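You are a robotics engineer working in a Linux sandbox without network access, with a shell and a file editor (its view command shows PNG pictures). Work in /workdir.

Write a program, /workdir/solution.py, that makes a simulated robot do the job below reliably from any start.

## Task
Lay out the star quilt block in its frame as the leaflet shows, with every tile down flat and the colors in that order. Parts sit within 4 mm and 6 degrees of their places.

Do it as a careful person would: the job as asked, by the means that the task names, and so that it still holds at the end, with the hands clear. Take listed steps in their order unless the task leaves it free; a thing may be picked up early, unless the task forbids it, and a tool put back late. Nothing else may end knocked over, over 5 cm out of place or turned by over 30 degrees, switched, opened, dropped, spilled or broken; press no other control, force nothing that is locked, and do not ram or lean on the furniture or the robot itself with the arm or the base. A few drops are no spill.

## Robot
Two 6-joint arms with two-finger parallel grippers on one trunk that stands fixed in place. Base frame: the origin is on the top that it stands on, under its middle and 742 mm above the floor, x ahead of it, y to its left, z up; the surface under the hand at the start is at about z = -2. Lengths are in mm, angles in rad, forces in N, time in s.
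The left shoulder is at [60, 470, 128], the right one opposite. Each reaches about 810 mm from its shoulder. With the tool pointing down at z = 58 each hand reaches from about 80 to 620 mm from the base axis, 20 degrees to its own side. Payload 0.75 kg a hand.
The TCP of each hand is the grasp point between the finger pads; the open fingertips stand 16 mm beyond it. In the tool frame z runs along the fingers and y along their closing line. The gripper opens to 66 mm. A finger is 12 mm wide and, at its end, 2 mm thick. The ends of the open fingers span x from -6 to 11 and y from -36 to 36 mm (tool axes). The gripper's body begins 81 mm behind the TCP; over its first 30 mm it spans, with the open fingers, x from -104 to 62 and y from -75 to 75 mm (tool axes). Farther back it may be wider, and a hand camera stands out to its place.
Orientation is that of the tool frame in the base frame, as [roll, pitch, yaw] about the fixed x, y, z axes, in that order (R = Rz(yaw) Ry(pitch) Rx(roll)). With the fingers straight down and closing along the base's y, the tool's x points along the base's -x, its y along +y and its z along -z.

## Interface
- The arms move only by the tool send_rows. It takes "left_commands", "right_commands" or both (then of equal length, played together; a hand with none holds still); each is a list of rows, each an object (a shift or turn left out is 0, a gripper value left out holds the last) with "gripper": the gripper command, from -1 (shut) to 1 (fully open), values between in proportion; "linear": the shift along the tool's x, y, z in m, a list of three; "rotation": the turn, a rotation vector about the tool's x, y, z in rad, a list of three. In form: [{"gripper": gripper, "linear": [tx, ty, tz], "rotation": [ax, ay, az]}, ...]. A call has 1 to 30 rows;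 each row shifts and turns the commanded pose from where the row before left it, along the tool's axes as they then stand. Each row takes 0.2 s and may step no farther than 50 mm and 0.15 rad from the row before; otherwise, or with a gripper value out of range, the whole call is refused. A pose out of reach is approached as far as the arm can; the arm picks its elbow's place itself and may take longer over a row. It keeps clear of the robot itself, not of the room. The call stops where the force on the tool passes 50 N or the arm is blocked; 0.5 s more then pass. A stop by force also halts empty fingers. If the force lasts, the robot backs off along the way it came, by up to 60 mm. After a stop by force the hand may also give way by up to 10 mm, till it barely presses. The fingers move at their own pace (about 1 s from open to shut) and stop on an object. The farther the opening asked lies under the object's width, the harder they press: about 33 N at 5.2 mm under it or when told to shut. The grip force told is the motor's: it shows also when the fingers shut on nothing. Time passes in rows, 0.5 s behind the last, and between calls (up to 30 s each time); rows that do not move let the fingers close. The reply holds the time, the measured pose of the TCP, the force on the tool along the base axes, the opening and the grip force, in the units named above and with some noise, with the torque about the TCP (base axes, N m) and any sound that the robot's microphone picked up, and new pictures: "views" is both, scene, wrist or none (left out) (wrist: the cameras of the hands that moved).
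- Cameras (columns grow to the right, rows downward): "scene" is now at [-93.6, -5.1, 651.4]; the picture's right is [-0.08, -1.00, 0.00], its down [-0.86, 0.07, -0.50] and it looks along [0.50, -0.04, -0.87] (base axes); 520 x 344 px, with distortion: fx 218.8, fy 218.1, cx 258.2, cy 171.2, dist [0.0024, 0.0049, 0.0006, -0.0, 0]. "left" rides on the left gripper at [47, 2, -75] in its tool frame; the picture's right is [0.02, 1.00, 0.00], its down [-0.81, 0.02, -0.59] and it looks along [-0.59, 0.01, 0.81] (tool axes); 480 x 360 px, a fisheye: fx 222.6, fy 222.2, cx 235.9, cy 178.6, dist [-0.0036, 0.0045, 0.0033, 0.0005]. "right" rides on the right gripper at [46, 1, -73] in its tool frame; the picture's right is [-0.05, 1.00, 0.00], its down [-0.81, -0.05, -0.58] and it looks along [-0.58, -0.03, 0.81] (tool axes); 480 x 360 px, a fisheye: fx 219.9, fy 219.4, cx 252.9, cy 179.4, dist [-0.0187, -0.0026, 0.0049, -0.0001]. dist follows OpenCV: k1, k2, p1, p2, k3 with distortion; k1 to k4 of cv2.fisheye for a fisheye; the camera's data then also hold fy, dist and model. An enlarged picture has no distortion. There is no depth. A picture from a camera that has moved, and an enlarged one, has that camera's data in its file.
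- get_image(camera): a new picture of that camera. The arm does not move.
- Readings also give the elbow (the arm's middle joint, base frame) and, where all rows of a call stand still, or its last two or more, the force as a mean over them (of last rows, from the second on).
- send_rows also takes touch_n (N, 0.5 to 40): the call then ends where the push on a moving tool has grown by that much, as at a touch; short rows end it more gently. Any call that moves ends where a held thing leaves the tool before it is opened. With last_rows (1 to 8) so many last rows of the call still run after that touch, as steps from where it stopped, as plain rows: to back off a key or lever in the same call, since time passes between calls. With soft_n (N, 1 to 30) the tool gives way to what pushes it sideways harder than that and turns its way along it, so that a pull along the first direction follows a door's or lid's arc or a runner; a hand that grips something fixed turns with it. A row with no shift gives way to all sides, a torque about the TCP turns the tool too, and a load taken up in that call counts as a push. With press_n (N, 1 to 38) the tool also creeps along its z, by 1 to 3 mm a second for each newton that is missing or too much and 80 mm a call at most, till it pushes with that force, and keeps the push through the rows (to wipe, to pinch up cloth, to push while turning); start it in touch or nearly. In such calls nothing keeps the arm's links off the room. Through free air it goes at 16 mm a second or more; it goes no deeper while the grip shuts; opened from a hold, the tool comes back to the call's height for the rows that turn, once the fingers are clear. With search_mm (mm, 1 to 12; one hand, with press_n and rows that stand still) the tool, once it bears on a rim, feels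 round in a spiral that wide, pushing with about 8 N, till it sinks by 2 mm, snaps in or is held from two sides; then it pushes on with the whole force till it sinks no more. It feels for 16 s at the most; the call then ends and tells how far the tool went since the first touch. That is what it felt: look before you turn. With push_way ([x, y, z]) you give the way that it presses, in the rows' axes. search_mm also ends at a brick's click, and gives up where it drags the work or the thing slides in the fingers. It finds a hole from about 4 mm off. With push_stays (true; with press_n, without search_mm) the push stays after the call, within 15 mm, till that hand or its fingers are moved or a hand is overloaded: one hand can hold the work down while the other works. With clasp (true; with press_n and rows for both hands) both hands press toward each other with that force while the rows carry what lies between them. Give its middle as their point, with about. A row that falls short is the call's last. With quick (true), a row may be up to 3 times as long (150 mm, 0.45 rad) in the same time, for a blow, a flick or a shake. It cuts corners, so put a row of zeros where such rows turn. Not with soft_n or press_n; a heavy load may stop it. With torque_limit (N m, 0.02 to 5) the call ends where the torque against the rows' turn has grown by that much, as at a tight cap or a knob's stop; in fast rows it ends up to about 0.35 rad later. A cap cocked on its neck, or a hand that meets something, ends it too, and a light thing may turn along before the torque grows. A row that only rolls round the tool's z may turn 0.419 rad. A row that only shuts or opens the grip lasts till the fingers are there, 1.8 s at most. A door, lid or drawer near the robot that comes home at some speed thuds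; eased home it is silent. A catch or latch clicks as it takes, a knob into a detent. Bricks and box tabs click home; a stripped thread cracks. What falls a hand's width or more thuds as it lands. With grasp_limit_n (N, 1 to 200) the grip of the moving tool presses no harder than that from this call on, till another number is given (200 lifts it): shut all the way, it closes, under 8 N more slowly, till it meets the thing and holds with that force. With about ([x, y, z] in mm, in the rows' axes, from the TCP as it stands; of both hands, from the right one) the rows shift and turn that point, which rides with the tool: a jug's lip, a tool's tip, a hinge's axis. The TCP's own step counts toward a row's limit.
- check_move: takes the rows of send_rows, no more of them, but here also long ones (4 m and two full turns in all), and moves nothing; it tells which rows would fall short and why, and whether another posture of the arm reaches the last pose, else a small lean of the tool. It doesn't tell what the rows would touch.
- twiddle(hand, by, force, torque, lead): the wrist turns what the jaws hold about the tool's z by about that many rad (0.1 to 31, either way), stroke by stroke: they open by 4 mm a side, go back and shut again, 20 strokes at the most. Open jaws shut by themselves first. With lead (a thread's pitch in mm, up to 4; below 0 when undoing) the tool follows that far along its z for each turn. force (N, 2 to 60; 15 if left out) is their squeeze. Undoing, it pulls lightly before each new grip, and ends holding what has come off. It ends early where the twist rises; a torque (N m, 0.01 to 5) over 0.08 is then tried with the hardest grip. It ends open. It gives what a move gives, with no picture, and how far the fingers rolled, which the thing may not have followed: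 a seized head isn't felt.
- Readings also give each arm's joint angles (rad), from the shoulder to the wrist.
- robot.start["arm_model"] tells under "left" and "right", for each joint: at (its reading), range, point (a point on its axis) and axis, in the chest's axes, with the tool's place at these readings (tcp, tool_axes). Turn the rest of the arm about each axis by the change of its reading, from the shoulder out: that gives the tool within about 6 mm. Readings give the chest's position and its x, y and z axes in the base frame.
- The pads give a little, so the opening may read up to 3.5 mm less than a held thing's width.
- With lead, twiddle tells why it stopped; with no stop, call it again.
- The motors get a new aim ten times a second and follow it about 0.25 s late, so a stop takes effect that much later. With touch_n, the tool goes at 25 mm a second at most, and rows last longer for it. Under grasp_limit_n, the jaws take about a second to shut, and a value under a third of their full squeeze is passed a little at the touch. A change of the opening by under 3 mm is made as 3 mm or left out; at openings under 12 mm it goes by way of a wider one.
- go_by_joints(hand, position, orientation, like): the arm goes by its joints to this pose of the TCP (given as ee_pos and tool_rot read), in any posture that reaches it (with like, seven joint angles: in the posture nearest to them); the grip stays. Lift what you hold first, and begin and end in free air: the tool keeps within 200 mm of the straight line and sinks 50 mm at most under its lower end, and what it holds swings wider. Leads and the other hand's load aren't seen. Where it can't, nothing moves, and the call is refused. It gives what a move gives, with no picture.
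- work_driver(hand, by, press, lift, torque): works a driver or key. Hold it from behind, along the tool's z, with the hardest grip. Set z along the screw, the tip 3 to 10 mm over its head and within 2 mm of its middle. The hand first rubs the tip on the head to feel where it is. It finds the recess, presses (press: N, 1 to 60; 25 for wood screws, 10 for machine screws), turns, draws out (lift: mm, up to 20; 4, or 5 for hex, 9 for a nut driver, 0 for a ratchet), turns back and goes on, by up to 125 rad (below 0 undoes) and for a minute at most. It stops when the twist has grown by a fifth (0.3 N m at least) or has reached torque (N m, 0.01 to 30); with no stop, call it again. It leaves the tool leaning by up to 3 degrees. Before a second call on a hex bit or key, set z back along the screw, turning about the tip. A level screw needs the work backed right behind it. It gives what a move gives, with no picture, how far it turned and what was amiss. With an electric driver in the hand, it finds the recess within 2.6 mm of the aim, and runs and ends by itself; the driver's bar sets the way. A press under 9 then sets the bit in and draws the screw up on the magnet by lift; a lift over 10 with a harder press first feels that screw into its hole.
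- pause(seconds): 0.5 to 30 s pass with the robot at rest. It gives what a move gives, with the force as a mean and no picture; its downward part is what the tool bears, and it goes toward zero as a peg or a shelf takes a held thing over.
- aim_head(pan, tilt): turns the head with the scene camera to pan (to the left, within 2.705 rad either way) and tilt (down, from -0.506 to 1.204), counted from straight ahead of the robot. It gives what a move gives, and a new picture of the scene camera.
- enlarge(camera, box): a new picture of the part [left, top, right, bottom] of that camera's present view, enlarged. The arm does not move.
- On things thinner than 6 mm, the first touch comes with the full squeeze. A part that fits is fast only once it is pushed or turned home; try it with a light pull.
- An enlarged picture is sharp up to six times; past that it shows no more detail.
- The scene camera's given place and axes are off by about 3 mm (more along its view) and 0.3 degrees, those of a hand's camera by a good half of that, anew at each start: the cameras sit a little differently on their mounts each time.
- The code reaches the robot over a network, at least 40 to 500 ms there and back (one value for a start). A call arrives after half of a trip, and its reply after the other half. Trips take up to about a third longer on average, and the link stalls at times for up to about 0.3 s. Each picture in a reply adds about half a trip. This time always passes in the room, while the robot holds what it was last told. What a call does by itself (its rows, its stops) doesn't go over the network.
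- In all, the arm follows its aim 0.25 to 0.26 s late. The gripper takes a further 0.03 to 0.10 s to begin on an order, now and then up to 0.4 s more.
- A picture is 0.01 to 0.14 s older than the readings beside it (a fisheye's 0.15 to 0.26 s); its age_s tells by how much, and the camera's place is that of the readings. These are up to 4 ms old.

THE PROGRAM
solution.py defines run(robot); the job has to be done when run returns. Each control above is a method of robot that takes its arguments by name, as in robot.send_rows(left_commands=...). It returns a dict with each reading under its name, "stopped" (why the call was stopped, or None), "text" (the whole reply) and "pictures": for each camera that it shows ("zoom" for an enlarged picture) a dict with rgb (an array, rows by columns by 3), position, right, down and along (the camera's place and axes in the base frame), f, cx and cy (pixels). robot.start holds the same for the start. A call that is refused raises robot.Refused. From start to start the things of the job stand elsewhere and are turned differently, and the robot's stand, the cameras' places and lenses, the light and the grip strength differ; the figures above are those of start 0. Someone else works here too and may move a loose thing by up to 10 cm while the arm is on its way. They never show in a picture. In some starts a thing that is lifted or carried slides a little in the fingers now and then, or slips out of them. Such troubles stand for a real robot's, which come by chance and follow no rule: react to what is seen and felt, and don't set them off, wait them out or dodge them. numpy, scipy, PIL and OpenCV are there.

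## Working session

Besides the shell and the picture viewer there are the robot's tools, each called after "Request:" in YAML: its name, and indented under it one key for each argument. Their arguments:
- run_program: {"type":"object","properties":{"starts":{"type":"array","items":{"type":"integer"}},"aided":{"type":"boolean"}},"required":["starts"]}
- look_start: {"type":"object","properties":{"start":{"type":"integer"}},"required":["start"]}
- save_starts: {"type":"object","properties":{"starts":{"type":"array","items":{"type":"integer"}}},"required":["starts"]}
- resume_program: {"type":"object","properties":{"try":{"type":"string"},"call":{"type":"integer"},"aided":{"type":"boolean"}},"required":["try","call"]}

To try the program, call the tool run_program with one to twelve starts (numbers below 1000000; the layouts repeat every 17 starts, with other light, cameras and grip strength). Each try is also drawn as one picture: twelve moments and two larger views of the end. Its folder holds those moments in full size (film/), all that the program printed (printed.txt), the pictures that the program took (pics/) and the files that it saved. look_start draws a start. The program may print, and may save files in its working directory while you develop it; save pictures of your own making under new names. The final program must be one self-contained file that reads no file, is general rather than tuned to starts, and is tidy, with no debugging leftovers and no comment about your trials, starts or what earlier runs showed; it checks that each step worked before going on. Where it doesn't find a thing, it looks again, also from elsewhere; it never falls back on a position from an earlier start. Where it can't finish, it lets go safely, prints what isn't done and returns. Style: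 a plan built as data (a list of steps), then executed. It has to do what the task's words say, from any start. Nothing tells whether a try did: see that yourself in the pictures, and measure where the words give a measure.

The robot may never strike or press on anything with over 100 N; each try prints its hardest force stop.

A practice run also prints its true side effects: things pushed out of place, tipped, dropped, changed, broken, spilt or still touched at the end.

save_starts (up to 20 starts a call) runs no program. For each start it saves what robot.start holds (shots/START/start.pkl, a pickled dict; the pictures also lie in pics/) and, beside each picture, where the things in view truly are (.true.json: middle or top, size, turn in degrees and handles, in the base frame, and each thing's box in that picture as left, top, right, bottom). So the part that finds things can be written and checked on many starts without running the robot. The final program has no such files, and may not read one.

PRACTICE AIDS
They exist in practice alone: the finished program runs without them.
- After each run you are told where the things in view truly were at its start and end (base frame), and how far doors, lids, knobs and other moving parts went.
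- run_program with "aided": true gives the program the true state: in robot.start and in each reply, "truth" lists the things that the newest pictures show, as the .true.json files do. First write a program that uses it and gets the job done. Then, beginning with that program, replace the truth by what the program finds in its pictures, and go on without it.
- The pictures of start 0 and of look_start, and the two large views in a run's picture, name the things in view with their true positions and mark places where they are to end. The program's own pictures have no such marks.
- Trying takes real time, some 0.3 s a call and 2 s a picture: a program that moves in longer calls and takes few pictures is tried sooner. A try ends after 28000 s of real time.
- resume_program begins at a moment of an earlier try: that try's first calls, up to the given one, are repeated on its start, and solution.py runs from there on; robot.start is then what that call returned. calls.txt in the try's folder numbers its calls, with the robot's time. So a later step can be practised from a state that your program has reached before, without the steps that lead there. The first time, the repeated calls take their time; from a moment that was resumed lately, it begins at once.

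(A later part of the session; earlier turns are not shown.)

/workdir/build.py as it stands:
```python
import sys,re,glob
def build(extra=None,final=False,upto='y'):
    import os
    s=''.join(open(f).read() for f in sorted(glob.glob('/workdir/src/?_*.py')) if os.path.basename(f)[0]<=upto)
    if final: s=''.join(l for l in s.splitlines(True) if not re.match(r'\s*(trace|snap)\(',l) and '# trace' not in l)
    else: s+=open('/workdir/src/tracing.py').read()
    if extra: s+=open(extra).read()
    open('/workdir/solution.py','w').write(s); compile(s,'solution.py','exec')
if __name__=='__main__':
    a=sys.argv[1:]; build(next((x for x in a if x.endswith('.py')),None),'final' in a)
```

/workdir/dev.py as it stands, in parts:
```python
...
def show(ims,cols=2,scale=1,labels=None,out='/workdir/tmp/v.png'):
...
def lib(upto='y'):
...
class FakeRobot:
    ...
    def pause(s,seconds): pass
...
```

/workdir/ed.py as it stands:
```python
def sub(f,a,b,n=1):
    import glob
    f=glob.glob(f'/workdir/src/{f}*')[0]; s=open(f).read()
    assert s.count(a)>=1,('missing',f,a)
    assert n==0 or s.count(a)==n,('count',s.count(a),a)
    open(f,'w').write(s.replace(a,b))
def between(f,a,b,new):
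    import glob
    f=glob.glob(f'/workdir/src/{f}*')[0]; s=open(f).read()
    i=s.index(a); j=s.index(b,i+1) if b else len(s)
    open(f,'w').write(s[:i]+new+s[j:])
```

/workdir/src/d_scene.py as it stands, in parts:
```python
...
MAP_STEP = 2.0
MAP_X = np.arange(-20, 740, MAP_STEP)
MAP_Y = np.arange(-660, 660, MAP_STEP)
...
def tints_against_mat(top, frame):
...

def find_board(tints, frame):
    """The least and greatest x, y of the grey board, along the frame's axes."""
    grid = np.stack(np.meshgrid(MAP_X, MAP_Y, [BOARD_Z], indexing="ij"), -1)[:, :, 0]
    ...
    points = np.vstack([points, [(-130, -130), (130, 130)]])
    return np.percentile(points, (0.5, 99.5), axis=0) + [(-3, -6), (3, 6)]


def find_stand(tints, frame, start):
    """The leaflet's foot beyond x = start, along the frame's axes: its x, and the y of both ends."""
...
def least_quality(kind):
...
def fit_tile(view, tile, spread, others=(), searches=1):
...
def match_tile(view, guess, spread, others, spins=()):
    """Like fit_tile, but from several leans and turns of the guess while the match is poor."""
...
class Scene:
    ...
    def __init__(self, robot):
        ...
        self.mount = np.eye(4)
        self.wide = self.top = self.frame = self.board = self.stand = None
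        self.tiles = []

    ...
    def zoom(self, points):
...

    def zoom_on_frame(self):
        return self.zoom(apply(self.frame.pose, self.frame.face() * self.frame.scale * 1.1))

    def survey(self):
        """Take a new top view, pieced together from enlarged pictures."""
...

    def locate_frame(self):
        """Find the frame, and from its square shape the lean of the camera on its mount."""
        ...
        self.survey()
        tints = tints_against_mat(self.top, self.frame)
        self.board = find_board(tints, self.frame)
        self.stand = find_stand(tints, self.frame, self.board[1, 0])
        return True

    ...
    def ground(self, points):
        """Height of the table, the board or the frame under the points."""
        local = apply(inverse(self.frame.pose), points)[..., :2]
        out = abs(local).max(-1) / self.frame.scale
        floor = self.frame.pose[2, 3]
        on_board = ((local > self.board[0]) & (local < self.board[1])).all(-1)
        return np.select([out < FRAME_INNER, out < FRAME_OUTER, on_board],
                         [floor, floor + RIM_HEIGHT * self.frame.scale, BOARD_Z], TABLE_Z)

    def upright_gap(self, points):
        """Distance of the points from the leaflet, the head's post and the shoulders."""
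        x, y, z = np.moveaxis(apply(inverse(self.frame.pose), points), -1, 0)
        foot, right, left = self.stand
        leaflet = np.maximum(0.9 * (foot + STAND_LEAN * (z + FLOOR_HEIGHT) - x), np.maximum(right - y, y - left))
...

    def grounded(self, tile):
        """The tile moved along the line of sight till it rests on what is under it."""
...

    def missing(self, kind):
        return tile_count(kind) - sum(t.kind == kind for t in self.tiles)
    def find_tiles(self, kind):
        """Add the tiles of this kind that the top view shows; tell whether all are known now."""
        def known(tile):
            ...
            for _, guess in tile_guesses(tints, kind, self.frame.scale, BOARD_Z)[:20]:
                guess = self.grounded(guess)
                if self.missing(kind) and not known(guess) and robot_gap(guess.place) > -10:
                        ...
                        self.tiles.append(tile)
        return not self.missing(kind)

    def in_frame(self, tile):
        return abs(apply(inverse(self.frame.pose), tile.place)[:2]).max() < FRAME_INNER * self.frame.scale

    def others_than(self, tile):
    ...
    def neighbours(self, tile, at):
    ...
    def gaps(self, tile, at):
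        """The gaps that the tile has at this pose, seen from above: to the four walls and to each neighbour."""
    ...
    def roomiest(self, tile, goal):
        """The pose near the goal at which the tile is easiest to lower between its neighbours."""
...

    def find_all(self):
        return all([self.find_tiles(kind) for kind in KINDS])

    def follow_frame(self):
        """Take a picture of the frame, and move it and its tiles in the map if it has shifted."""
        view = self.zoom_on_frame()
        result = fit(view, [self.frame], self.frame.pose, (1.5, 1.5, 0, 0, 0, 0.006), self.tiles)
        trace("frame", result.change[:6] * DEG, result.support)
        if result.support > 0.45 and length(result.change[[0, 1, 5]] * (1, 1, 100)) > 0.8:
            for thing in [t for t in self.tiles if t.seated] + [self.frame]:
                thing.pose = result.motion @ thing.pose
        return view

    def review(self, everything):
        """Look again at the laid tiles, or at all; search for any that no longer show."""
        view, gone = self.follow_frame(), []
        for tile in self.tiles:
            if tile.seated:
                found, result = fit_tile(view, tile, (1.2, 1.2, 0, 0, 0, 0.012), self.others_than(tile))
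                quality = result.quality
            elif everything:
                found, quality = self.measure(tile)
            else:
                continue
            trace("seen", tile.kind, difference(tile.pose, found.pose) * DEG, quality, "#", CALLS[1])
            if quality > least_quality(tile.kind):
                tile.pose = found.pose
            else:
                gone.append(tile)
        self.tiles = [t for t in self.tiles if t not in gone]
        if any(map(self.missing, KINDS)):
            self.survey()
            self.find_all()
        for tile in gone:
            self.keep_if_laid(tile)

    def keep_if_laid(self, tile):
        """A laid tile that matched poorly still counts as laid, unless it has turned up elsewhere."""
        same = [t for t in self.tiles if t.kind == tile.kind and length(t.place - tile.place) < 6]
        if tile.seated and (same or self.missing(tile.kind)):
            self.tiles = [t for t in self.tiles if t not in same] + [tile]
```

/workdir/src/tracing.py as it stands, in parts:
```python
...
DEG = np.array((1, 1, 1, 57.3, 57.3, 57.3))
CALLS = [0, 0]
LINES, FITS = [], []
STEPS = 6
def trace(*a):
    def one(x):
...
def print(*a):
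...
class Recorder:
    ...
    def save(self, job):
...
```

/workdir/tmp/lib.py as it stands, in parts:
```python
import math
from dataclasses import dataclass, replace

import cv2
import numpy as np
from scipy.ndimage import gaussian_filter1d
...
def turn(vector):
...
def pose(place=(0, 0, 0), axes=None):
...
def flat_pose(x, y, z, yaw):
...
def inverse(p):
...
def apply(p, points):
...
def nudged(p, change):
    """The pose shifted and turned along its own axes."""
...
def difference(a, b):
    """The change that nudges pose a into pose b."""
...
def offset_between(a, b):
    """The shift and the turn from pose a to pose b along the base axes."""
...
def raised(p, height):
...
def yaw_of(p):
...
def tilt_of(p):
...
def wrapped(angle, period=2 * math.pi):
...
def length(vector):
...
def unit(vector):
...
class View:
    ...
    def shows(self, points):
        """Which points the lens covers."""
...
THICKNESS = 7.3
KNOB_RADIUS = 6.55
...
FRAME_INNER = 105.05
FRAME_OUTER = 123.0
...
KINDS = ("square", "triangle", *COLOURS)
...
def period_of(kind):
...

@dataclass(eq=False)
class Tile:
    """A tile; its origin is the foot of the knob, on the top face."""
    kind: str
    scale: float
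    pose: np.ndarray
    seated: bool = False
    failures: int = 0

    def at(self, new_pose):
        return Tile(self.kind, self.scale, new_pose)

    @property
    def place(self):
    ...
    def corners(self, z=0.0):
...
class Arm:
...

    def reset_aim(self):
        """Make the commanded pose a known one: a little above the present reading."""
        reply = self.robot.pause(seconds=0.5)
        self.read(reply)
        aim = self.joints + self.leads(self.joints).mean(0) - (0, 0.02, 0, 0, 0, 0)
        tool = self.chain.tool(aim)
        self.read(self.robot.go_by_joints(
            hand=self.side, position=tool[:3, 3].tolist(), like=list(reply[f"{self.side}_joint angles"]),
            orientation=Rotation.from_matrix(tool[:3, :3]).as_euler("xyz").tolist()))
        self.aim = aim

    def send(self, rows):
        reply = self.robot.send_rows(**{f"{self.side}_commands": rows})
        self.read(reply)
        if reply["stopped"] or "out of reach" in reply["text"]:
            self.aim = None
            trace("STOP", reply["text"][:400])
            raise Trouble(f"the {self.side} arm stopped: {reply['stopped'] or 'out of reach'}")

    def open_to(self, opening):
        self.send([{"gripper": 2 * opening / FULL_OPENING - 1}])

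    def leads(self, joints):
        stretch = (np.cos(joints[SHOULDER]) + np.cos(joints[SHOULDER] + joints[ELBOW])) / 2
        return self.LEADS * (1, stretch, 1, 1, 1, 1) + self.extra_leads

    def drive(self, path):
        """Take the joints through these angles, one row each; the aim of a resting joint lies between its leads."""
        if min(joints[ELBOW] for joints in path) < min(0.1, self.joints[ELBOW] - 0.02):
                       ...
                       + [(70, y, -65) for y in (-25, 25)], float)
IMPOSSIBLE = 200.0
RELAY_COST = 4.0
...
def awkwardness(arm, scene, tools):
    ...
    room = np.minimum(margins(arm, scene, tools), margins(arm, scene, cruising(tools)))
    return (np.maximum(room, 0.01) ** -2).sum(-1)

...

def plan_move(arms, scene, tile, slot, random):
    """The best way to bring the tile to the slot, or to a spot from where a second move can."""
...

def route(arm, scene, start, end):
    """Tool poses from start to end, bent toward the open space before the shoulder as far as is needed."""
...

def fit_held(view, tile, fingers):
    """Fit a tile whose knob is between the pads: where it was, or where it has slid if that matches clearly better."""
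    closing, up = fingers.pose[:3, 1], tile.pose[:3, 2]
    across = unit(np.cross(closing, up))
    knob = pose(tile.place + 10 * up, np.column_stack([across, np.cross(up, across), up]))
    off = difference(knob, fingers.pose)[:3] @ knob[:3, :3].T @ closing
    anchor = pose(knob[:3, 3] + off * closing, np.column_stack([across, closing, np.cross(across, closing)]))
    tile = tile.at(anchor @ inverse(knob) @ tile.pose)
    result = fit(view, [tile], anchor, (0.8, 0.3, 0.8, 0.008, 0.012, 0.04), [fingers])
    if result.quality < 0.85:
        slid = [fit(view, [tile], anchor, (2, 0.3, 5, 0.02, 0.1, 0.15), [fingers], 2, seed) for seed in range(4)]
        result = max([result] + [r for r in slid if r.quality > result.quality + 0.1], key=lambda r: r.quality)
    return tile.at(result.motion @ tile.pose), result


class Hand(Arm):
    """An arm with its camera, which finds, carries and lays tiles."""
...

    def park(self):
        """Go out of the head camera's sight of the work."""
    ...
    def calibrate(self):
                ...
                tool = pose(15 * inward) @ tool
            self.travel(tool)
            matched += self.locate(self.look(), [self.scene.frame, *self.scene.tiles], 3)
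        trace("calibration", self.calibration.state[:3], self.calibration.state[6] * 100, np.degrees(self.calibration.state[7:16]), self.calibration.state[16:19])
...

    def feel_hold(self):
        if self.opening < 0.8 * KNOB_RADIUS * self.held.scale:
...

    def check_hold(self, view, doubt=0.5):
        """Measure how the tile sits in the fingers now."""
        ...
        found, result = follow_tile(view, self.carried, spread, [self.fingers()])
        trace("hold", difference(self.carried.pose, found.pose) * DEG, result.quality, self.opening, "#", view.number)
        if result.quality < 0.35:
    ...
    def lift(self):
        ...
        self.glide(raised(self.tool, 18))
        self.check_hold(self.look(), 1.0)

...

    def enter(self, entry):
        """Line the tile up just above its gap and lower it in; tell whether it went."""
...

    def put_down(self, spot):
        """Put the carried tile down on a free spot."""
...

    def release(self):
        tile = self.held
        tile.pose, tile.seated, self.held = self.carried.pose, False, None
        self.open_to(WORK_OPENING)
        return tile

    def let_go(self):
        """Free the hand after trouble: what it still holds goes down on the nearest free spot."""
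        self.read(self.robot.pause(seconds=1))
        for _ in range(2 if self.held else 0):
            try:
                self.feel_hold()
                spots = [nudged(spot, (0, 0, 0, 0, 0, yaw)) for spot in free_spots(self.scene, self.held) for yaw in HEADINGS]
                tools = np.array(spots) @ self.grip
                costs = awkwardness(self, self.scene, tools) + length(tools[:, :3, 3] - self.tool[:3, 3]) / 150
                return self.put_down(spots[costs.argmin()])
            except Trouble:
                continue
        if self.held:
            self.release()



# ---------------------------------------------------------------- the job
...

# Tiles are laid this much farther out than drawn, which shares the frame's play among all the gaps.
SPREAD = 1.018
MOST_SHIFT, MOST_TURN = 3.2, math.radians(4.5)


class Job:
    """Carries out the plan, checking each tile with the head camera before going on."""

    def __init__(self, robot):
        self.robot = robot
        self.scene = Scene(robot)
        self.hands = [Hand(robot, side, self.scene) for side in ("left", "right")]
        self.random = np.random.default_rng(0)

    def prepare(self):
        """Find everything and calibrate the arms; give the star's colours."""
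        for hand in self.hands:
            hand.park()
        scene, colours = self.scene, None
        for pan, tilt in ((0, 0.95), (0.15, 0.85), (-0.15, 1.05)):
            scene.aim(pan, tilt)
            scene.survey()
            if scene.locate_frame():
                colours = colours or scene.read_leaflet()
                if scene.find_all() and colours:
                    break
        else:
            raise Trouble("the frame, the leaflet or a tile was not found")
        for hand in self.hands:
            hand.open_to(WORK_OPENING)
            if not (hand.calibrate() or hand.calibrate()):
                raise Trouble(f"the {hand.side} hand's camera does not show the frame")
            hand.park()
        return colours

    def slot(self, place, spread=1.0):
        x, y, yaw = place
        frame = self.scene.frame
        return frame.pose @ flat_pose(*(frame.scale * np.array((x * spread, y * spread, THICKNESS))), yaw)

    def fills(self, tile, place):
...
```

```bash
cd /workdir && export OMP_NUM_THREADS=1 && python3 - <<'E'
from ed import *
# ---- hand
between('h_','def fit_held','class Hand(Arm)','''def fit_held(view, tile, fingers):
    """Fit a tile whose knob is between the pads: where it was, or where it has slid if that matches better."""
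    closing, up = fingers.pose[:3, 1], tile.pose[:3, 2]
    across, middle = unit(np.cross(closing, up)), tile.place + 10 * up
    knob = pose(middle, np.column_stack([across, np.cross(up, across), up]))
    pads = pose(middle + closing * (closing @ (fingers.pose[:3, 3] - middle)),
                np.column_stack([across, closing, np.cross(across, closing)]))
    tile = tile.at(pads @ inverse(knob) @ tile.pose)
    still = fit(view, [tile], pads, (0.8, 0.3, 0.8, 0.008, 0.012, 0.04), [fingers])
    slid = max((fit(view, [tile], pads, (2, 0.3, 5, 0.02, 0.1, 0.15), [fingers], 2, seed) for seed in range(4)),
               key=lambda r: r.quality)
    result = slid if slid.quality > still.quality + 0.1 else still
    return tile.at(result.motion @ tile.pose), result


''')
between('h_','    def park(self)','    def locate','''    def park(self, ahead=330):
        """Go out of the head camera's sight of the work."""
        rest = pose((ahead, self.chain.shoulder[1], 280), DOWN)
        for _ in range(3):
            with suppress(Trouble):
                return self.travel(rest) if self.scene.board else self.glide(rest, 30)
        raise Trouble(f"the {self.side} arm does not come clear")

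''')
between('h_','    def check_hold','        trace("hold"','''    def check_hold(self, view):
        """Measure how the tile sits in the fingers now."""
        self.feel_hold()
        found, result = fit_held(view, self.carried, self.fingers())
''')
sub('h_','self.check_hold(self.look(), 1.0)','self.check_hold(self.look())')
between('h_','    def enter(self','    def put_down','''    def sunk(self):
        """Tell whether all corners of the carried tile are well below the tops of its neighbours."""
        return self.heights().max() < THICKNESS * self.held.scale - 2

    def miss(self, goal):
        return length((self.carried.corners() - self.held.at(goal).corners())[:, :2]).max()

    def enter(self, entry):
        """Line the tile up just above its gap and lower it in; tell whether it went."""
        tops = THICKNESS * self.held.scale
        wanted = self.scene.gaps(self.held, entry).min()
        for attempt in range(14):
            self.nudge(self.tool_for(raised(entry, tops + 2.5)), FINE)
            gap = self.scene.gaps(self.held, self.carried.pose).min()
            if gap > min(wanted - 0.4 - 0.05 * attempt, 2) and self.heights().min() < tops + 3.5:
                break
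        trace("gate", wanted, gap, self.heights())
        for _ in range(3):
            self.nudge(self.tool_for(raised(entry, 3)), FINE, free=False)
            if self.sunk():
                break
        trace("entered", self.scene.gaps(self.held, self.carried.pose).min(), self.heights())
        return self.sunk()

    def slide_home(self, goal):
        """Bring the tile to its place just above the floor; tell whether a new look shows it down in its gap."""
        for _ in range(2):
            for attempt in range(9):
                if self.miss(goal) < 0.6 + 0.1 * attempt and self.heights().mean() < 2.3 + 0.15 * attempt:
                    break
                self.nudge(self.tool_for(raised(goal, 1.7)), FINE, free=False)
            self.check_hold(self.look())
            trace("home", offset_between(goal, self.carried.pose) * DEG)
            if self.miss(goal) < 1.8 and self.sunk():
                break
        return self.sunk()

    def lay(self, goal):
        """Lay the gripped tile at its place in the frame; one that is down already is only slid."""
        if not (self.held.seated and self.miss(goal) < 12 and self.slide_home(goal)):
            self.lift()
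            entry = self.scene.roomiest(self.held, goal)
            self.travel(self.tool_for(entry))
            self.observe(entry)
            for _ in range(4):
                self.glide(self.tool_for(raised(entry, THICKNESS + 9)))
                self.observe(entry)
                if self.enter(entry) and self.slide_home(goal):
                    break
                trace("RETRY", self.heights())
            else:
                raise Trouble(f"the {self.held.kind} tile did not go into its gap")
        tile = self.release()
        tile.pose, tile.seated = flat_pose(*tile.place[:2], goal[2, 3], yaw_of(tile.pose)), True

''')
between('h_','    def release',None,'''    def release(self):
        """Open by stages, as fingertips that sink onto the tile would drag it along."""
        tile, tool = self.held, self.tool
        tile.pose, tile.seated, self.held = self.carried.pose, False, None
        self.open_to(2 * KNOB_RADIUS * tile.scale + 4.5)
        if self.tool[2, 3] < tool[2, 3] - 0.8:
            self.nudge(raised(tool, 1.5), ROUGH, free=False)
        self.open_to(WORK_OPENING)
        return tile

    def let_go(self):
        """Free the hand after trouble: what it still holds goes down on the nearest free spot."""
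        self.read(self.robot.pause(seconds=1))
        for _ in range(2):
            if self.held and self.holds():
                spots = turned_spots(free_spots(self.scene, self.held)) or [self.held.pose]
                tools = np.array(spots) @ self.grip
                costs = awkwardness(self, self.scene, tools) + length(tools[:, :3, 3] - self.tool[:3, 3]) / 150
                with suppress(Trouble):
                    self.put_down(spots[costs.argmin()])
        if self.held:
            self.release()
''')
between('h_','    def feel_hold','    def check_hold','''    def holds(self):
        return self.opening > 0.8 * KNOB_RADIUS * self.held.scale

    def feel_hold(self):
        if not self.holds():
            raise Trouble(f"the {self.held.kind} tile is not in the fingers")

''')
sub('a_','from dataclasses','from contextlib import suppress\nfrom dataclasses')
# ---- motion
between('f_','    def reset_aim','    def open_to','''    def reset_aim(self):
        """Rise a little, and make the commanded pose a known one."""
        reply = self.send([{"linear": (0.015 * self.reading[2, :3]).tolist()}])
        aim = self.joints + self.leads(self.joints).mean(0) - (0, 0.02, 0, 0, 0, 0)
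        tool = self.chain.tool(aim)
        self.command(self.robot.go_by_joints, hand=self.side, like=list(reply[f"{self.side}_joint angles"]),
                     position=tool[:3, 3].tolist(),
                     orientation=Rotation.from_matrix(tool[:3, :3]).as_euler("xyz").tolist())
        self.aim = aim

    def command(self, control, **arguments):
        """Call one of the robot's moving controls; if it does not get through, the aim is no longer known."""
        try:
            reply = control(**arguments)
        except self.robot.Refused as refusal:
            self.aim = None
            raise Trouble(f"the {self.side} arm refused a move ({refusal})") from refusal
        self.read(reply)
        if reply["stopped"] or "out of reach" in reply["text"]:
            self.aim = None
            trace("STOP", reply["text"][:400])
            raise Trouble(f"the {self.side} arm stopped ({reply['stopped'] or 'out of reach'})")
        return reply

    def send(self, rows):
        return self.command(self.robot.send_rows, **{f"{self.side}_commands": rows})

''')
# ---- plan
sub('g_','IMPOSSIBLE = 200.0','IMPOSSIBLE = 1e4')
sub('g_','(np.maximum(room, 0.01) ** -2)','(np.maximum(room, IMPOSSIBLE ** -0.5) ** -2)')
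between('g_','def plan_move','def route','''def turned_spots(spots):
    return [nudged(spot, (0, 0, 0, 0, 0, yaw)) for yaw in HEADINGS for spot in spots]


def spot_costs(arms, scene, spots):
    """The grips' costs at the turned spots, by arm, spot, lean and heading."""
    costs = np.array([grip_costs(arm, scene, spots) for arm in arms])
    return np.concatenate([np.roll(costs, -k, -1) for k in range(len(HEADINGS))], 1)


def take_costs(arms, scene, tile):
    """The grips' costs where the tile lies; after a failure they are stirred, so that another grip gets its turn."""
    costs = np.array([grip_costs(arm, scene, [tile.pose]) for arm in arms])
    return costs + tile.failures * np.random.default_rng(tile.failures).uniform(0, 1.5, costs.shape)


def plan_move(arms, scene, tile, slot):
    """The best way to bring the tile to the slot, or to a spot from where a second move can."""
    goals = variants(tile.kind, slot)
    if tile.seated:
        goals = [min(goals, key=lambda goal: abs(difference(goal, tile.pose)[5]))]
    take = take_costs(arms, scene, tile)
    lay = np.array([grip_costs(arm, scene, goals) for arm in arms]) + LEAN_COSTS[:, None]
    direct = cheapest(arms, tile, goals, take + lay)
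    spots = free_spots(scene, tile) if direct.cost > RELAY_COST + take.min() + lay.min() else []
    if not spots:
        return direct
    there = spot_costs(arms, scene, spots)
    onward = (there + lay.min(1, keepdims=True)).min((0, 2, 3), keepdims=True)
    costs = take + there + 0.3 * LEAN_COSTS[:, None] + onward + RELAY_COST
    return min(direct, cheapest(arms, tile, turned_spots(spots), costs), key=lambda move: move.cost)


def plan_clearing(arms, scene, tile):
    """The best way to put the tile aside."""
    spots = free_spots(scene, tile)
    if not spots:
        raise Trouble(f"there is no room to put the {tile.kind} tile aside")
    costs = take_costs(arms, scene, tile) + spot_costs(arms, scene, spots) + LEAN_COSTS[:, None]
    return cheapest(arms, tile, turned_spots(spots), costs)


''')
# ---- scene
sub('d_','np.arange(-20, 740','np.arange(-70, 760')
sub('d_','''def find_board(tints, frame):
    """The least and greatest x, y of the grey board, along the frame's axes."""''','''@dataclass
class Board:
    """The grey board under the frame: its axes, its least and greatest x, y, and the leaflet's foot behind it."""
    pose: np.ndarray
    extent: np.ndarray
    stand: tuple


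def find_board(tints, frame):''')
sub('d_','''    return np.percentile(points, (0.5, 99.5), axis=0) + [(-3, -6), (3, 6)]''','''    extent = np.percentile(points, (0.5, 99.5), axis=0) + [(-3, -6), (3, 6)]
    return Board(frame.pose, extent, find_stand(tints, frame, extent[1, 0]))''')
sub('d_','self.board = self.stand = None','self.board = None')
sub('d_','''        tints = tints_against_mat(self.top, self.frame)
        self.board = find_board(tints, self.frame)
        self.stand = find_stand(tints, self.frame, self.board[1, 0])
''','''        self.board = find_board(tints_against_mat(self.top, self.frame), self.frame)
''')
sub('d_','''        local = apply(inverse(self.frame.pose), points)[..., :2]
        out = abs(local).max(-1) / self.frame.scale
        floor = self.frame.pose[2, 3]
        on_board = ((local > self.board[0]) & (local < self.board[1])).all(-1)
''','''        local = apply(inverse(self.board.pose), points)[..., :2]
        on_board = ((local > self.board.extent[0]) & (local < self.board.extent[1])).all(-1)
        out, floor = self.frame.outward(points), self.frame.pose[2, 3]
''')
sub('b_','''    scale: float
    pose: np.ndarray

    def solids(self):
        bar''','''    scale: float
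    pose: np.ndarray

    def outward(self, points):
        """How far the points lie toward the nearest side, to compare with FRAME_INNER and FRAME_OUTER."""
        return abs(apply(inverse(self.pose), points)[..., :2]).max(-1) / self.scale

    def solids(self):
        bar''')
sub('d_','''np.moveaxis(apply(inverse(self.frame.pose), points), -1, 0)
        foot, right, left = self.stand''','''np.moveaxis(apply(inverse(self.board.pose), points), -1, 0)
        foot, right, left = self.board.stand''')
sub('d_','''abs(apply(inverse(self.frame.pose), tile.place)[:2]).max() < FRAME_INNER * self.frame.scale''','''self.frame.outward(apply(tile.pose, tile.face() * tile.scale / 0.85)).min() < FRAME_INNER + 3''')
between('d_','    def grounded','    def missing','''    def grounded(self, tile, others):
        """The tile moved along the line of sight till it rests on what is under it."""
        sight = tile.place - self.eye
        for _ in range(2):
            under = tile.corners(-THICKNESS)
            if tilt_of(tile.pose) < 0.06:
                under = (under + under.mean(0)) / 2
            else:
                under = under[[under[:, 2].argmin()]]
            level = self.ground(under)
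            level += THICKNESS * np.any([within(np.c_[under[:, :2], level + 3], other) for other in others], 0)
            tile = tile.at(pose(sight * (level - under[:, 2]).max() / sight[2]) @ tile.pose)
        return tile

    def measure(self, guess):
        """The tile near the guess as a new picture shows it, and the quality of the match."""
        view, others = self.zoom(guess.corners()), self.others_than(guess)
        spins = (2.36, -2.36) if guess.kind == "triangle" else ()
        tile, free = match_tile(view, guess, (7, 7, 4, 0.12, 0.12, 0.1), others, spins)
        level = self.grounded(tile.at(flat_pose(*tile.place, yaw_of(tile.pose))), others)
        level, flat = fit_tile(view, level, (1.5, 1.5, 0, 0, 0, 0.03), others)
        if flat.quality > free.quality - 0.08:
            return level, flat.quality
        return self.grounded(tile, others), free.quality

''')
sub('d_','guess = self.grounded(guess)','guess = self.grounded(guess, [])')
between('d_','    def follow_frame',None,'''    def follow_frame(self):
        """Take a picture of the frame, and move it and its tiles in the map if it has shifted."""
        view = self.zoom_on_frame()
        result = fit(view, [self.frame], self.frame.pose, (1.5, 1.5, 0, 0, 0, 0.006), self.tiles)
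        trace("frame", result.change[:6] * DEG, result.support)
        if result.support < 0.55:
            self.shift_frame(self.seek_frame())
            view = self.zoom_on_frame()
            result = fit(view, [self.frame], self.frame.pose, (1.5, 1.5, 0, 0, 0, 0.006), self.tiles)
        if result.support > 0.45 and length(result.change[[0, 1, 5]] * (1, 1, 100)) > 0.8:
            self.shift_frame(result.motion)
        return view

    def seek_frame(self):
        """The motion that best brings the frame's outline onto a wider picture."""
        view, trials = self.zoom_on_frame(2.2), []
        for x, y in product(range(-100, 101, 50), repeat=2):
            start = replace(self.frame, pose=pose((x, y, 0)) @ self.frame.pose)
            result = fit(view, [start], start.pose, (18, 18, 0, 0, 0, 0.12), searches=2)
            trials.append((result.count, result.motion @ pose((x, y, 0))))
        return max(trials, key=lambda trial: trial[0])[1]

    def shift_frame(self, motion):
        for thing in [t for t in self.tiles if t.seated] + [self.frame]:
            thing.pose = motion @ thing.pose

    def update(self, tile, found, quality):
        """Keep a tile's new pose, or forget the tile if it did not show."""
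        trace("seen", tile.kind, difference(tile.pose, found.pose) * DEG, quality, "#", CALLS[1])
        if quality > least_quality(tile.kind):
            tile.pose = found.pose
        else:
            self.tiles.remove(tile)

    def find_missing(self):
        if any(map(self.missing, KINDS)):
            self.survey()
            for kind in KINDS:
                self.find_tiles(kind)

    def review_loose(self):
        """Look again at the tiles that are not laid, and search for any that no longer show."""
        for tile in [t for t in self.tiles if not t.seated]:
            self.update(tile, *self.measure(tile))
        self.find_missing()

    def review_laid(self):
        """Look again at the laid tiles; one that matches poorly still counts, unless it turns up elsewhere."""
        view, laid = self.follow_frame(), [t for t in self.tiles if t.seated]
        for tile in laid:
            found, result = fit_tile(view, tile, (1.2, 1.2, 0, 0, 0, 0.012), self.others_than(tile))
            self.update(tile, found, result.quality)
        self.find_missing()
        for tile in laid:
            same = [t for t in self.tiles if t.kind == tile.kind and length(t.place - tile.place) < 6]
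            if tile not in self.tiles and (same or self.missing(tile.kind)):
                self.tiles = [t for t in self.tiles if t not in same] + [tile]
''')
sub('d_','''    def zoom_on_frame(self):
        return self.zoom(apply(self.frame.pose, self.frame.face() * self.frame.scale * 1.1))''','''    def zoom_on_frame(self, width=1.1):
        return self.zoom(apply(self.frame.pose, self.frame.face() * self.frame.scale * width))''')
between('d_','    def find_all','    def follow_frame','')
sub('d_','that the top view shows; tell whether all are known now.','that the top view shows.')
sub('d_','''        return not self.missing(kind)
''','')
sub('a_','\nimport cv2','from itertools import product\n\nimport cv2')
sub('b_','''    failures: int = 0
''','''    failures: int = 0
    slides: int = 0
''')
E
grep -n "def locate_frame" -A18 src/d_scene.py
```

```text
259:    def locate_frame(self):
260-        """Find the frame, and from its square shape the lean of the camera on its mount."""
261-        self.frame = find_frame(self.top, BOARD_Z + FLOOR_HEIGHT)
262-        if self.frame is None:
263-            return False
264-        view = self.zoom_on_frame()
265-        result = fit(view, [self.frame], self.frame.pose, (4, 4, 0, 0.008, 0.008, 0.02, 0.02), searches=2)
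266-        if result.support < 0.45:
267-            return False
268-        seen = result.motion @ self.frame.pose
269-        self.frame = Frame(self.frame.scale * (1 + result.change[6]), flat_pose(*seen[:3, 3], yaw_of(seen)))
270-        self.mount = self.mount @ inverse(view.pose) @ self.frame.pose @ inverse(seen) @ view.pose
271-        self.survey()
272-        self.board = find_board(tints_against_mat(self.top, self.frame), self.frame)
273-        return True
274-
275-    def read_leaflet(self):
276-        for middle in (-70, 0, 70, -170, 170):
277-            area = [(x, middle + y, 0) for x in (180, 370) for y in (-170, 170)]
```

```bash
cd /workdir && export OMP_NUM_THREADS=1 && python3 - <<'E'
from ed import *
between('i_','# Tiles are laid this much',None,'''# Tiles are laid this much farther out than drawn, which shares the frame's play among all the gaps.
SPREAD = 1.018
MOST_SHIFT, MOST_TURN = 3.2, math.radians(4.5)
MOST_MOVES = 60
# The head's pan and tilt, and how far ahead the hands rest; the first is the usual one.
OUTLOOKS = ((0, 0.95, 330), (0.3, 0.85, 480), (-0.3, 1.05, 250))


class Job:
    """Carries out the plan, checking each tile with the head camera before going on."""

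    def __init__(self, robot):
        self.scene = Scene(robot)
        self.hands = [Hand(robot, side, self.scene) for side in ("left", "right")]
        self.plan = []

    def look_from(self, pan, tilt, ahead):
        for hand in self.hands:
            hand.park(ahead)
        self.scene.aim(pan, tilt)

    def prepare(self):
        """Find the frame and the tiles, make the plan from the leaflet, and calibrate the arms."""
        for outlook in OUTLOOKS:
            self.look_from(*outlook)
            colours = self.scene.locate_frame() and self.scene.read_leaflet()
            if colours:
                break
        else:
            raise Trouble("the frame or the leaflet was not found")
        self.plan = build_plan(colours)
        self.scene.find_missing()
        for hand in self.hands:
            hand.open_to(WORK_OPENING)
            if not (hand.calibrate() or hand.calibrate()):
                raise Trouble(f"the {hand.side} hand's camera does not show the frame")
            hand.park()

    def search(self, kind):
        """Look for a missing tile with the head turned other ways and the arms elsewhere."""
        for outlook in reversed(OUTLOOKS):
            self.look_from(*outlook)
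            self.scene.find_missing()
        self.scene.review_laid()
        if self.scene.missing(kind):
            raise Trouble(f"a {kind} tile is nowhere to be seen")

    def slot(self, place, spread=1.0):
        x, y, yaw = place
        frame = self.scene.frame
        return frame.pose @ flat_pose(*(frame.scale * np.array((x * spread, y * spread, THICKNESS))), yaw)

    def fills(self, tile, place):
        shift, spin = misfit(tile, self.slot(place))
        return tile.seated and shift < MOST_SHIFT + 0.25 * min(tile.slides, 3) and spin < MOST_TURN

    def open_work(self, step):
        """The step's tiles that are not in place, and its places that are not filled."""
        tiles = [t for t in self.scene.tiles if t.kind == step.kind]
        return ([t for t in tiles if not any(self.fills(t, p) for p in step.places)],
                [p for p in step.places if not any(self.fills(t, p) for t in tiles)])

    def open_steps(self):
        return [step for step in self.plan if self.open_work(step)[1]]

    def nearest_slot(self, tile):
        slots = [self.slot(p, SPREAD) for step in self.plan if step.kind == tile.kind for p in step.places]
        return min(slots, key=lambda slot: misfit(tile, slot))

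    def stray(self, tile):
        """How far a laid tile's corners are from where they were meant to be."""
        shift, spin = misfit(tile, self.nearest_slot(tile))
        return shift + 45 * spin

    def crowding_tile(self, move):
        """The laid tile that has to be slid back before the move's gap is wide enough, if there is one."""
        scene = self.scene
        if move.tile.seated or not scene.in_frame(move.tile.at(move.goal)):
            return None
        entry = scene.roomiest(move.tile, move.goal)
        gaps = scene.gaps(move.tile, entry)
        near = [t for t, gap in zip(scene.neighbours(move.tile, entry), gaps[4:])
                if gap < 1.5 and t.slides < 2 and self.stray(t) > 1.2]
        return max(near, key=self.stray) if near and gaps.min() < 0.55 else None

    def next_move(self, tiles, places):
        """Share the tiles out among the places, and give the move to make first."""
        scene = self.scene
        fallen = [t for t in scene.tiles if scene.in_frame(t) and not t.seated]
        for tile in fallen:
            if tile not in tiles:
                return plan_clearing(self.hands, scene, tile)
        moves = [[plan_move(self.hands, scene, t, self.slot(p, SPREAD)) for p in places] for t in tiles]
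        urgency = [[2 * (m.tile in fallen) + (misfit(m.tile, m.goal)[0] < 25) for m in row] for row in moves]
        costs = np.minimum([[m.cost for m in row] for row in moves], IMPOSSIBLE) - 2 * IMPOSSIBLE * np.array(urgency)
        row, column = min(zip(*linear_sum_assignment(costs)), key=lambda pair: costs[pair])
        crowding = self.crowding_tile(moves[row][column])
        if crowding and not fallen:
            return plan_move(self.hands, scene, crowding, self.nearest_slot(crowding))
        return moves[row][column]

    def carry_out(self, move):
        hand, tile = move.arm, move.tile
        trace("=== MOVE", tile.kind, hand.side, tile.place, move.goal[:2, 3], move.cost, "call", CALLS[0])
        if move.cost >= IMPOSSIBLE:
            raise Trouble(f"no hand can take the {tile.kind} tile where it lies")
        trace("NOTE slide" if tile.seated else "" if self.scene.in_frame(tile.at(move.goal)) else "NOTE aside")
        tile.slides += tile.seated
        try:
            hand.pick(tile, move.grip)
            if self.scene.in_frame(tile.at(move.goal)):
                hand.lay(move.goal)
            else:
                hand.lift()
                hand.put_down(move.goal)
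        except Trouble as trouble:
            print(f"Looking again, as {trouble}.")
            tile.failures += 1
            tile.seated = False
            with suppress(Trouble):
                hand.let_go()
        hand.park()
        if not tile.seated:
            self.scene.review_loose()
        self.scene.review_laid()
        trace("RESULT", tile.kind, offset_between(move.goal, tile.pose) * DEG)

    def execute(self):
        """Keep working on the first unfinished step, so that a disturbed one is put right before going on."""
        for _ in range(MOST_MOVES):
            steps = self.open_steps()
            if not steps:
                return
            tiles, places = self.open_work(steps[0])
            if tiles:
                self.carry_out(self.next_move(tiles, places))
            else:
                self.search(steps[0].kind)

    def finish(self):
        """Leave the hands empty and clear, and tell what is not done."""
        for hand in self.hands:
            with suppress(Trouble):
                hand.let_go()
                hand.park()
        for step in self.open_steps():
            print(f"Not done: {len(self.open_work(step)[1])} of the {step.kind} tiles not in place.")
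        if not self.plan:
            print("Not done: no tile is laid.")
        elif not self.open_steps():
            print("The block is laid.")


def run(robot):
    robot = Recorder(robot)  # trace
    job = Job(robot)
    atexit.register(robot.save, job)  # trace
    try:
        job.prepare()
        job.execute()
    except (Trouble, robot.Refused) as trouble:
        print(f"Stopping, as {trouble}.")
    except Exception: robot.save(job); raise  # trace
    job.finish()
    robot.save(job)  # trace
''')
sub('i_','    atexit.register(robot.save, job)  # trace\n','')
sub('i_','''# Tiles are laid this much''','''def misfit(tile, slot):
    """How far the tile is shifted and turned from filling the slot."""
    error = inverse(slot) @ tile.pose
    return length(error[:3, 3]), abs(wrapped(yaw_of(error), period_of(tile.kind)))


# Tiles are laid this much''')
sub('d_','''        self.frame = find_frame(self.top''','''        self.survey()
        self.frame = find_frame(self.top''')
sub('h_','''            self.travel(tool)
            matched += self.locate(self.look(), [self.scene.frame, *self.scene.tiles], 3)''','''            with suppress(Trouble):
                self.travel(tool)
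                matched += self.locate(self.look(), [self.scene.frame, *self.scene.tiles], 3)''')
sub('tracing','STEPS = 6\n','')
E
python3 build.py; cat t9.py
```

```text
from dev import *
import time
globals().update(lib())
import lib as B
import sys
for s in map(int,sys.argv[1:]):
    sup=[]; B.trace=lambda *a: sup.append(a[-1]); t0=time.time()
    S=Scene(FakeRobot(s)); S.aim(0,.95); S.survey(); ok=S.locate_frame(); order=S.read_leaflet()
    f=[S.find_tiles(k) for k in ('square','triangle')+COLOURS]; T=truth(s)
    C=np.array([t['centre'] for t in T]); P=np.array([apply(t.pose,np.array([0,4.3*(t.kind=='triangle'),5])*t.scale) for t in S.tiles]); j=length(P[:,None]-C).argmin(1)
    A=np.c_[P[:,:2],np.ones(len(P))]; res=C[j]-P; res-=A@np.linalg.lstsq(A,res,rcond=None)[0]
    sup=np.array(sup)
    print(s,ok,''.join(c[0] for c in order or []),all(f),abs(res).max(0),'tilt err %.1f'%max(abs(np.degrees(tilt_of(t.pose))-T[k]['tilt']) for t,k in zip(S.tiles,j)),np.sort(sup)[:len(sup)-13],'%.0fs'%(time.time()-t0))
    if s==11: S.robot=None; pickle.dump(S,open('tmp/scene11.pkl','wb'))
```

```bash
cd /workdir && export OMP_NUM_THREADS=1 && python3 - <<'E'
from ed import *
sub('i_','''            tile.seated = False
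''','')
E
cat > e2.py <<'E'


_send, _rng = Arm.send, []
def _dropping(self, rows):
    if not _rng: _rng.append(np.random.default_rng(int(abs(self.robot.start["left_ee_pos"][0] * 10 + self.robot.start["right_ee_pos"][1] * 1000))))
    if getattr(self, "held", None) and len(rows) > 11 and self.opening > 6 and self.tool[2, 3] < CRUISE_Z - 10 and _rng[0].random() < 0.27:
        k = int(_rng[0].integers(len(rows) - 3))
        rows[k]["gripper"] = -0.3; rows[k + 3]["gripper"] = -1
        trace("NOTE drop at row", k, "of", len(rows))
        _send(self, rows)
        return _send(self, [{"gripper": -1}])
    return _send(self, rows)
Arm.send = _dropping
E
sed -i 's/S.survey(); ok/ok/; s/f=\[S.find_tiles(k) for k in (.square.,.triangle.)+COLOURS\]/S.find_missing(); f=[not S.missing(k) for k in KINDS]/' t9.py && python3 t9.py 0 3 11 && cat > t35.py <<'E'
from dev import *
globals().update(lib()); import lib as B
B.trace=lambda *a:None; B.DEG=1; B.CALLS=[0,0]
import time
rng=np.random.default_rng(0)
for s in (2,5,7):
    S=Scene(FakeRobot(s)); S.aim(0,.95); S.locate_frame(); p=S.frame.pose.copy()
    for i in range(3):
        S.frame.pose=nudged(p,rng.uniform(-1,1,6)*(75,75,0,0,0,.2)); t=time.time(); S.follow_frame(); print(difference(p,S.frame.pose),round(time.time()-t,1))
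E
python3 t35.py; python3 build.py e2.py
```

```text
0 True npty True [0.36 0.54 0.32] tilt err 0.2 [0.53 0.73 0.76] 10s
3 True npty True [1.06 0.56 0.48] tilt err 0.4 [0.25 0.67 0.77 0.8 ] 11s
11 True npty True [0.47 0.39 0.36] tilt err 0.4 [0.14 0.74 0.79 0.8 ] 9s
[ 0.05 -0.02  0.    0.    0.    0.  ] 2.5
[ 0.04 -0.03  0.    0.    0.    0.  ] 2.8
[ 0.04 -0.02  0.    0.    0.    0.  ] 2.7
[0.04 0.06 0.   0.   0.   0.  ] 2.7
[ 0.03 -0.01  0.    0.    0.    0.  ] 2.8
[0.05 0.06 0.   0.   0.   0.  ] 2.7
[ 0.08 -0.39  0.    0.    0.    0.  ] 2.7
[ 0.07 -0.22  0.    0.    0.   -0.  ] 3.1
[ 0.12 -0.55  0.    0.    0.    0.  ] 2.7
```

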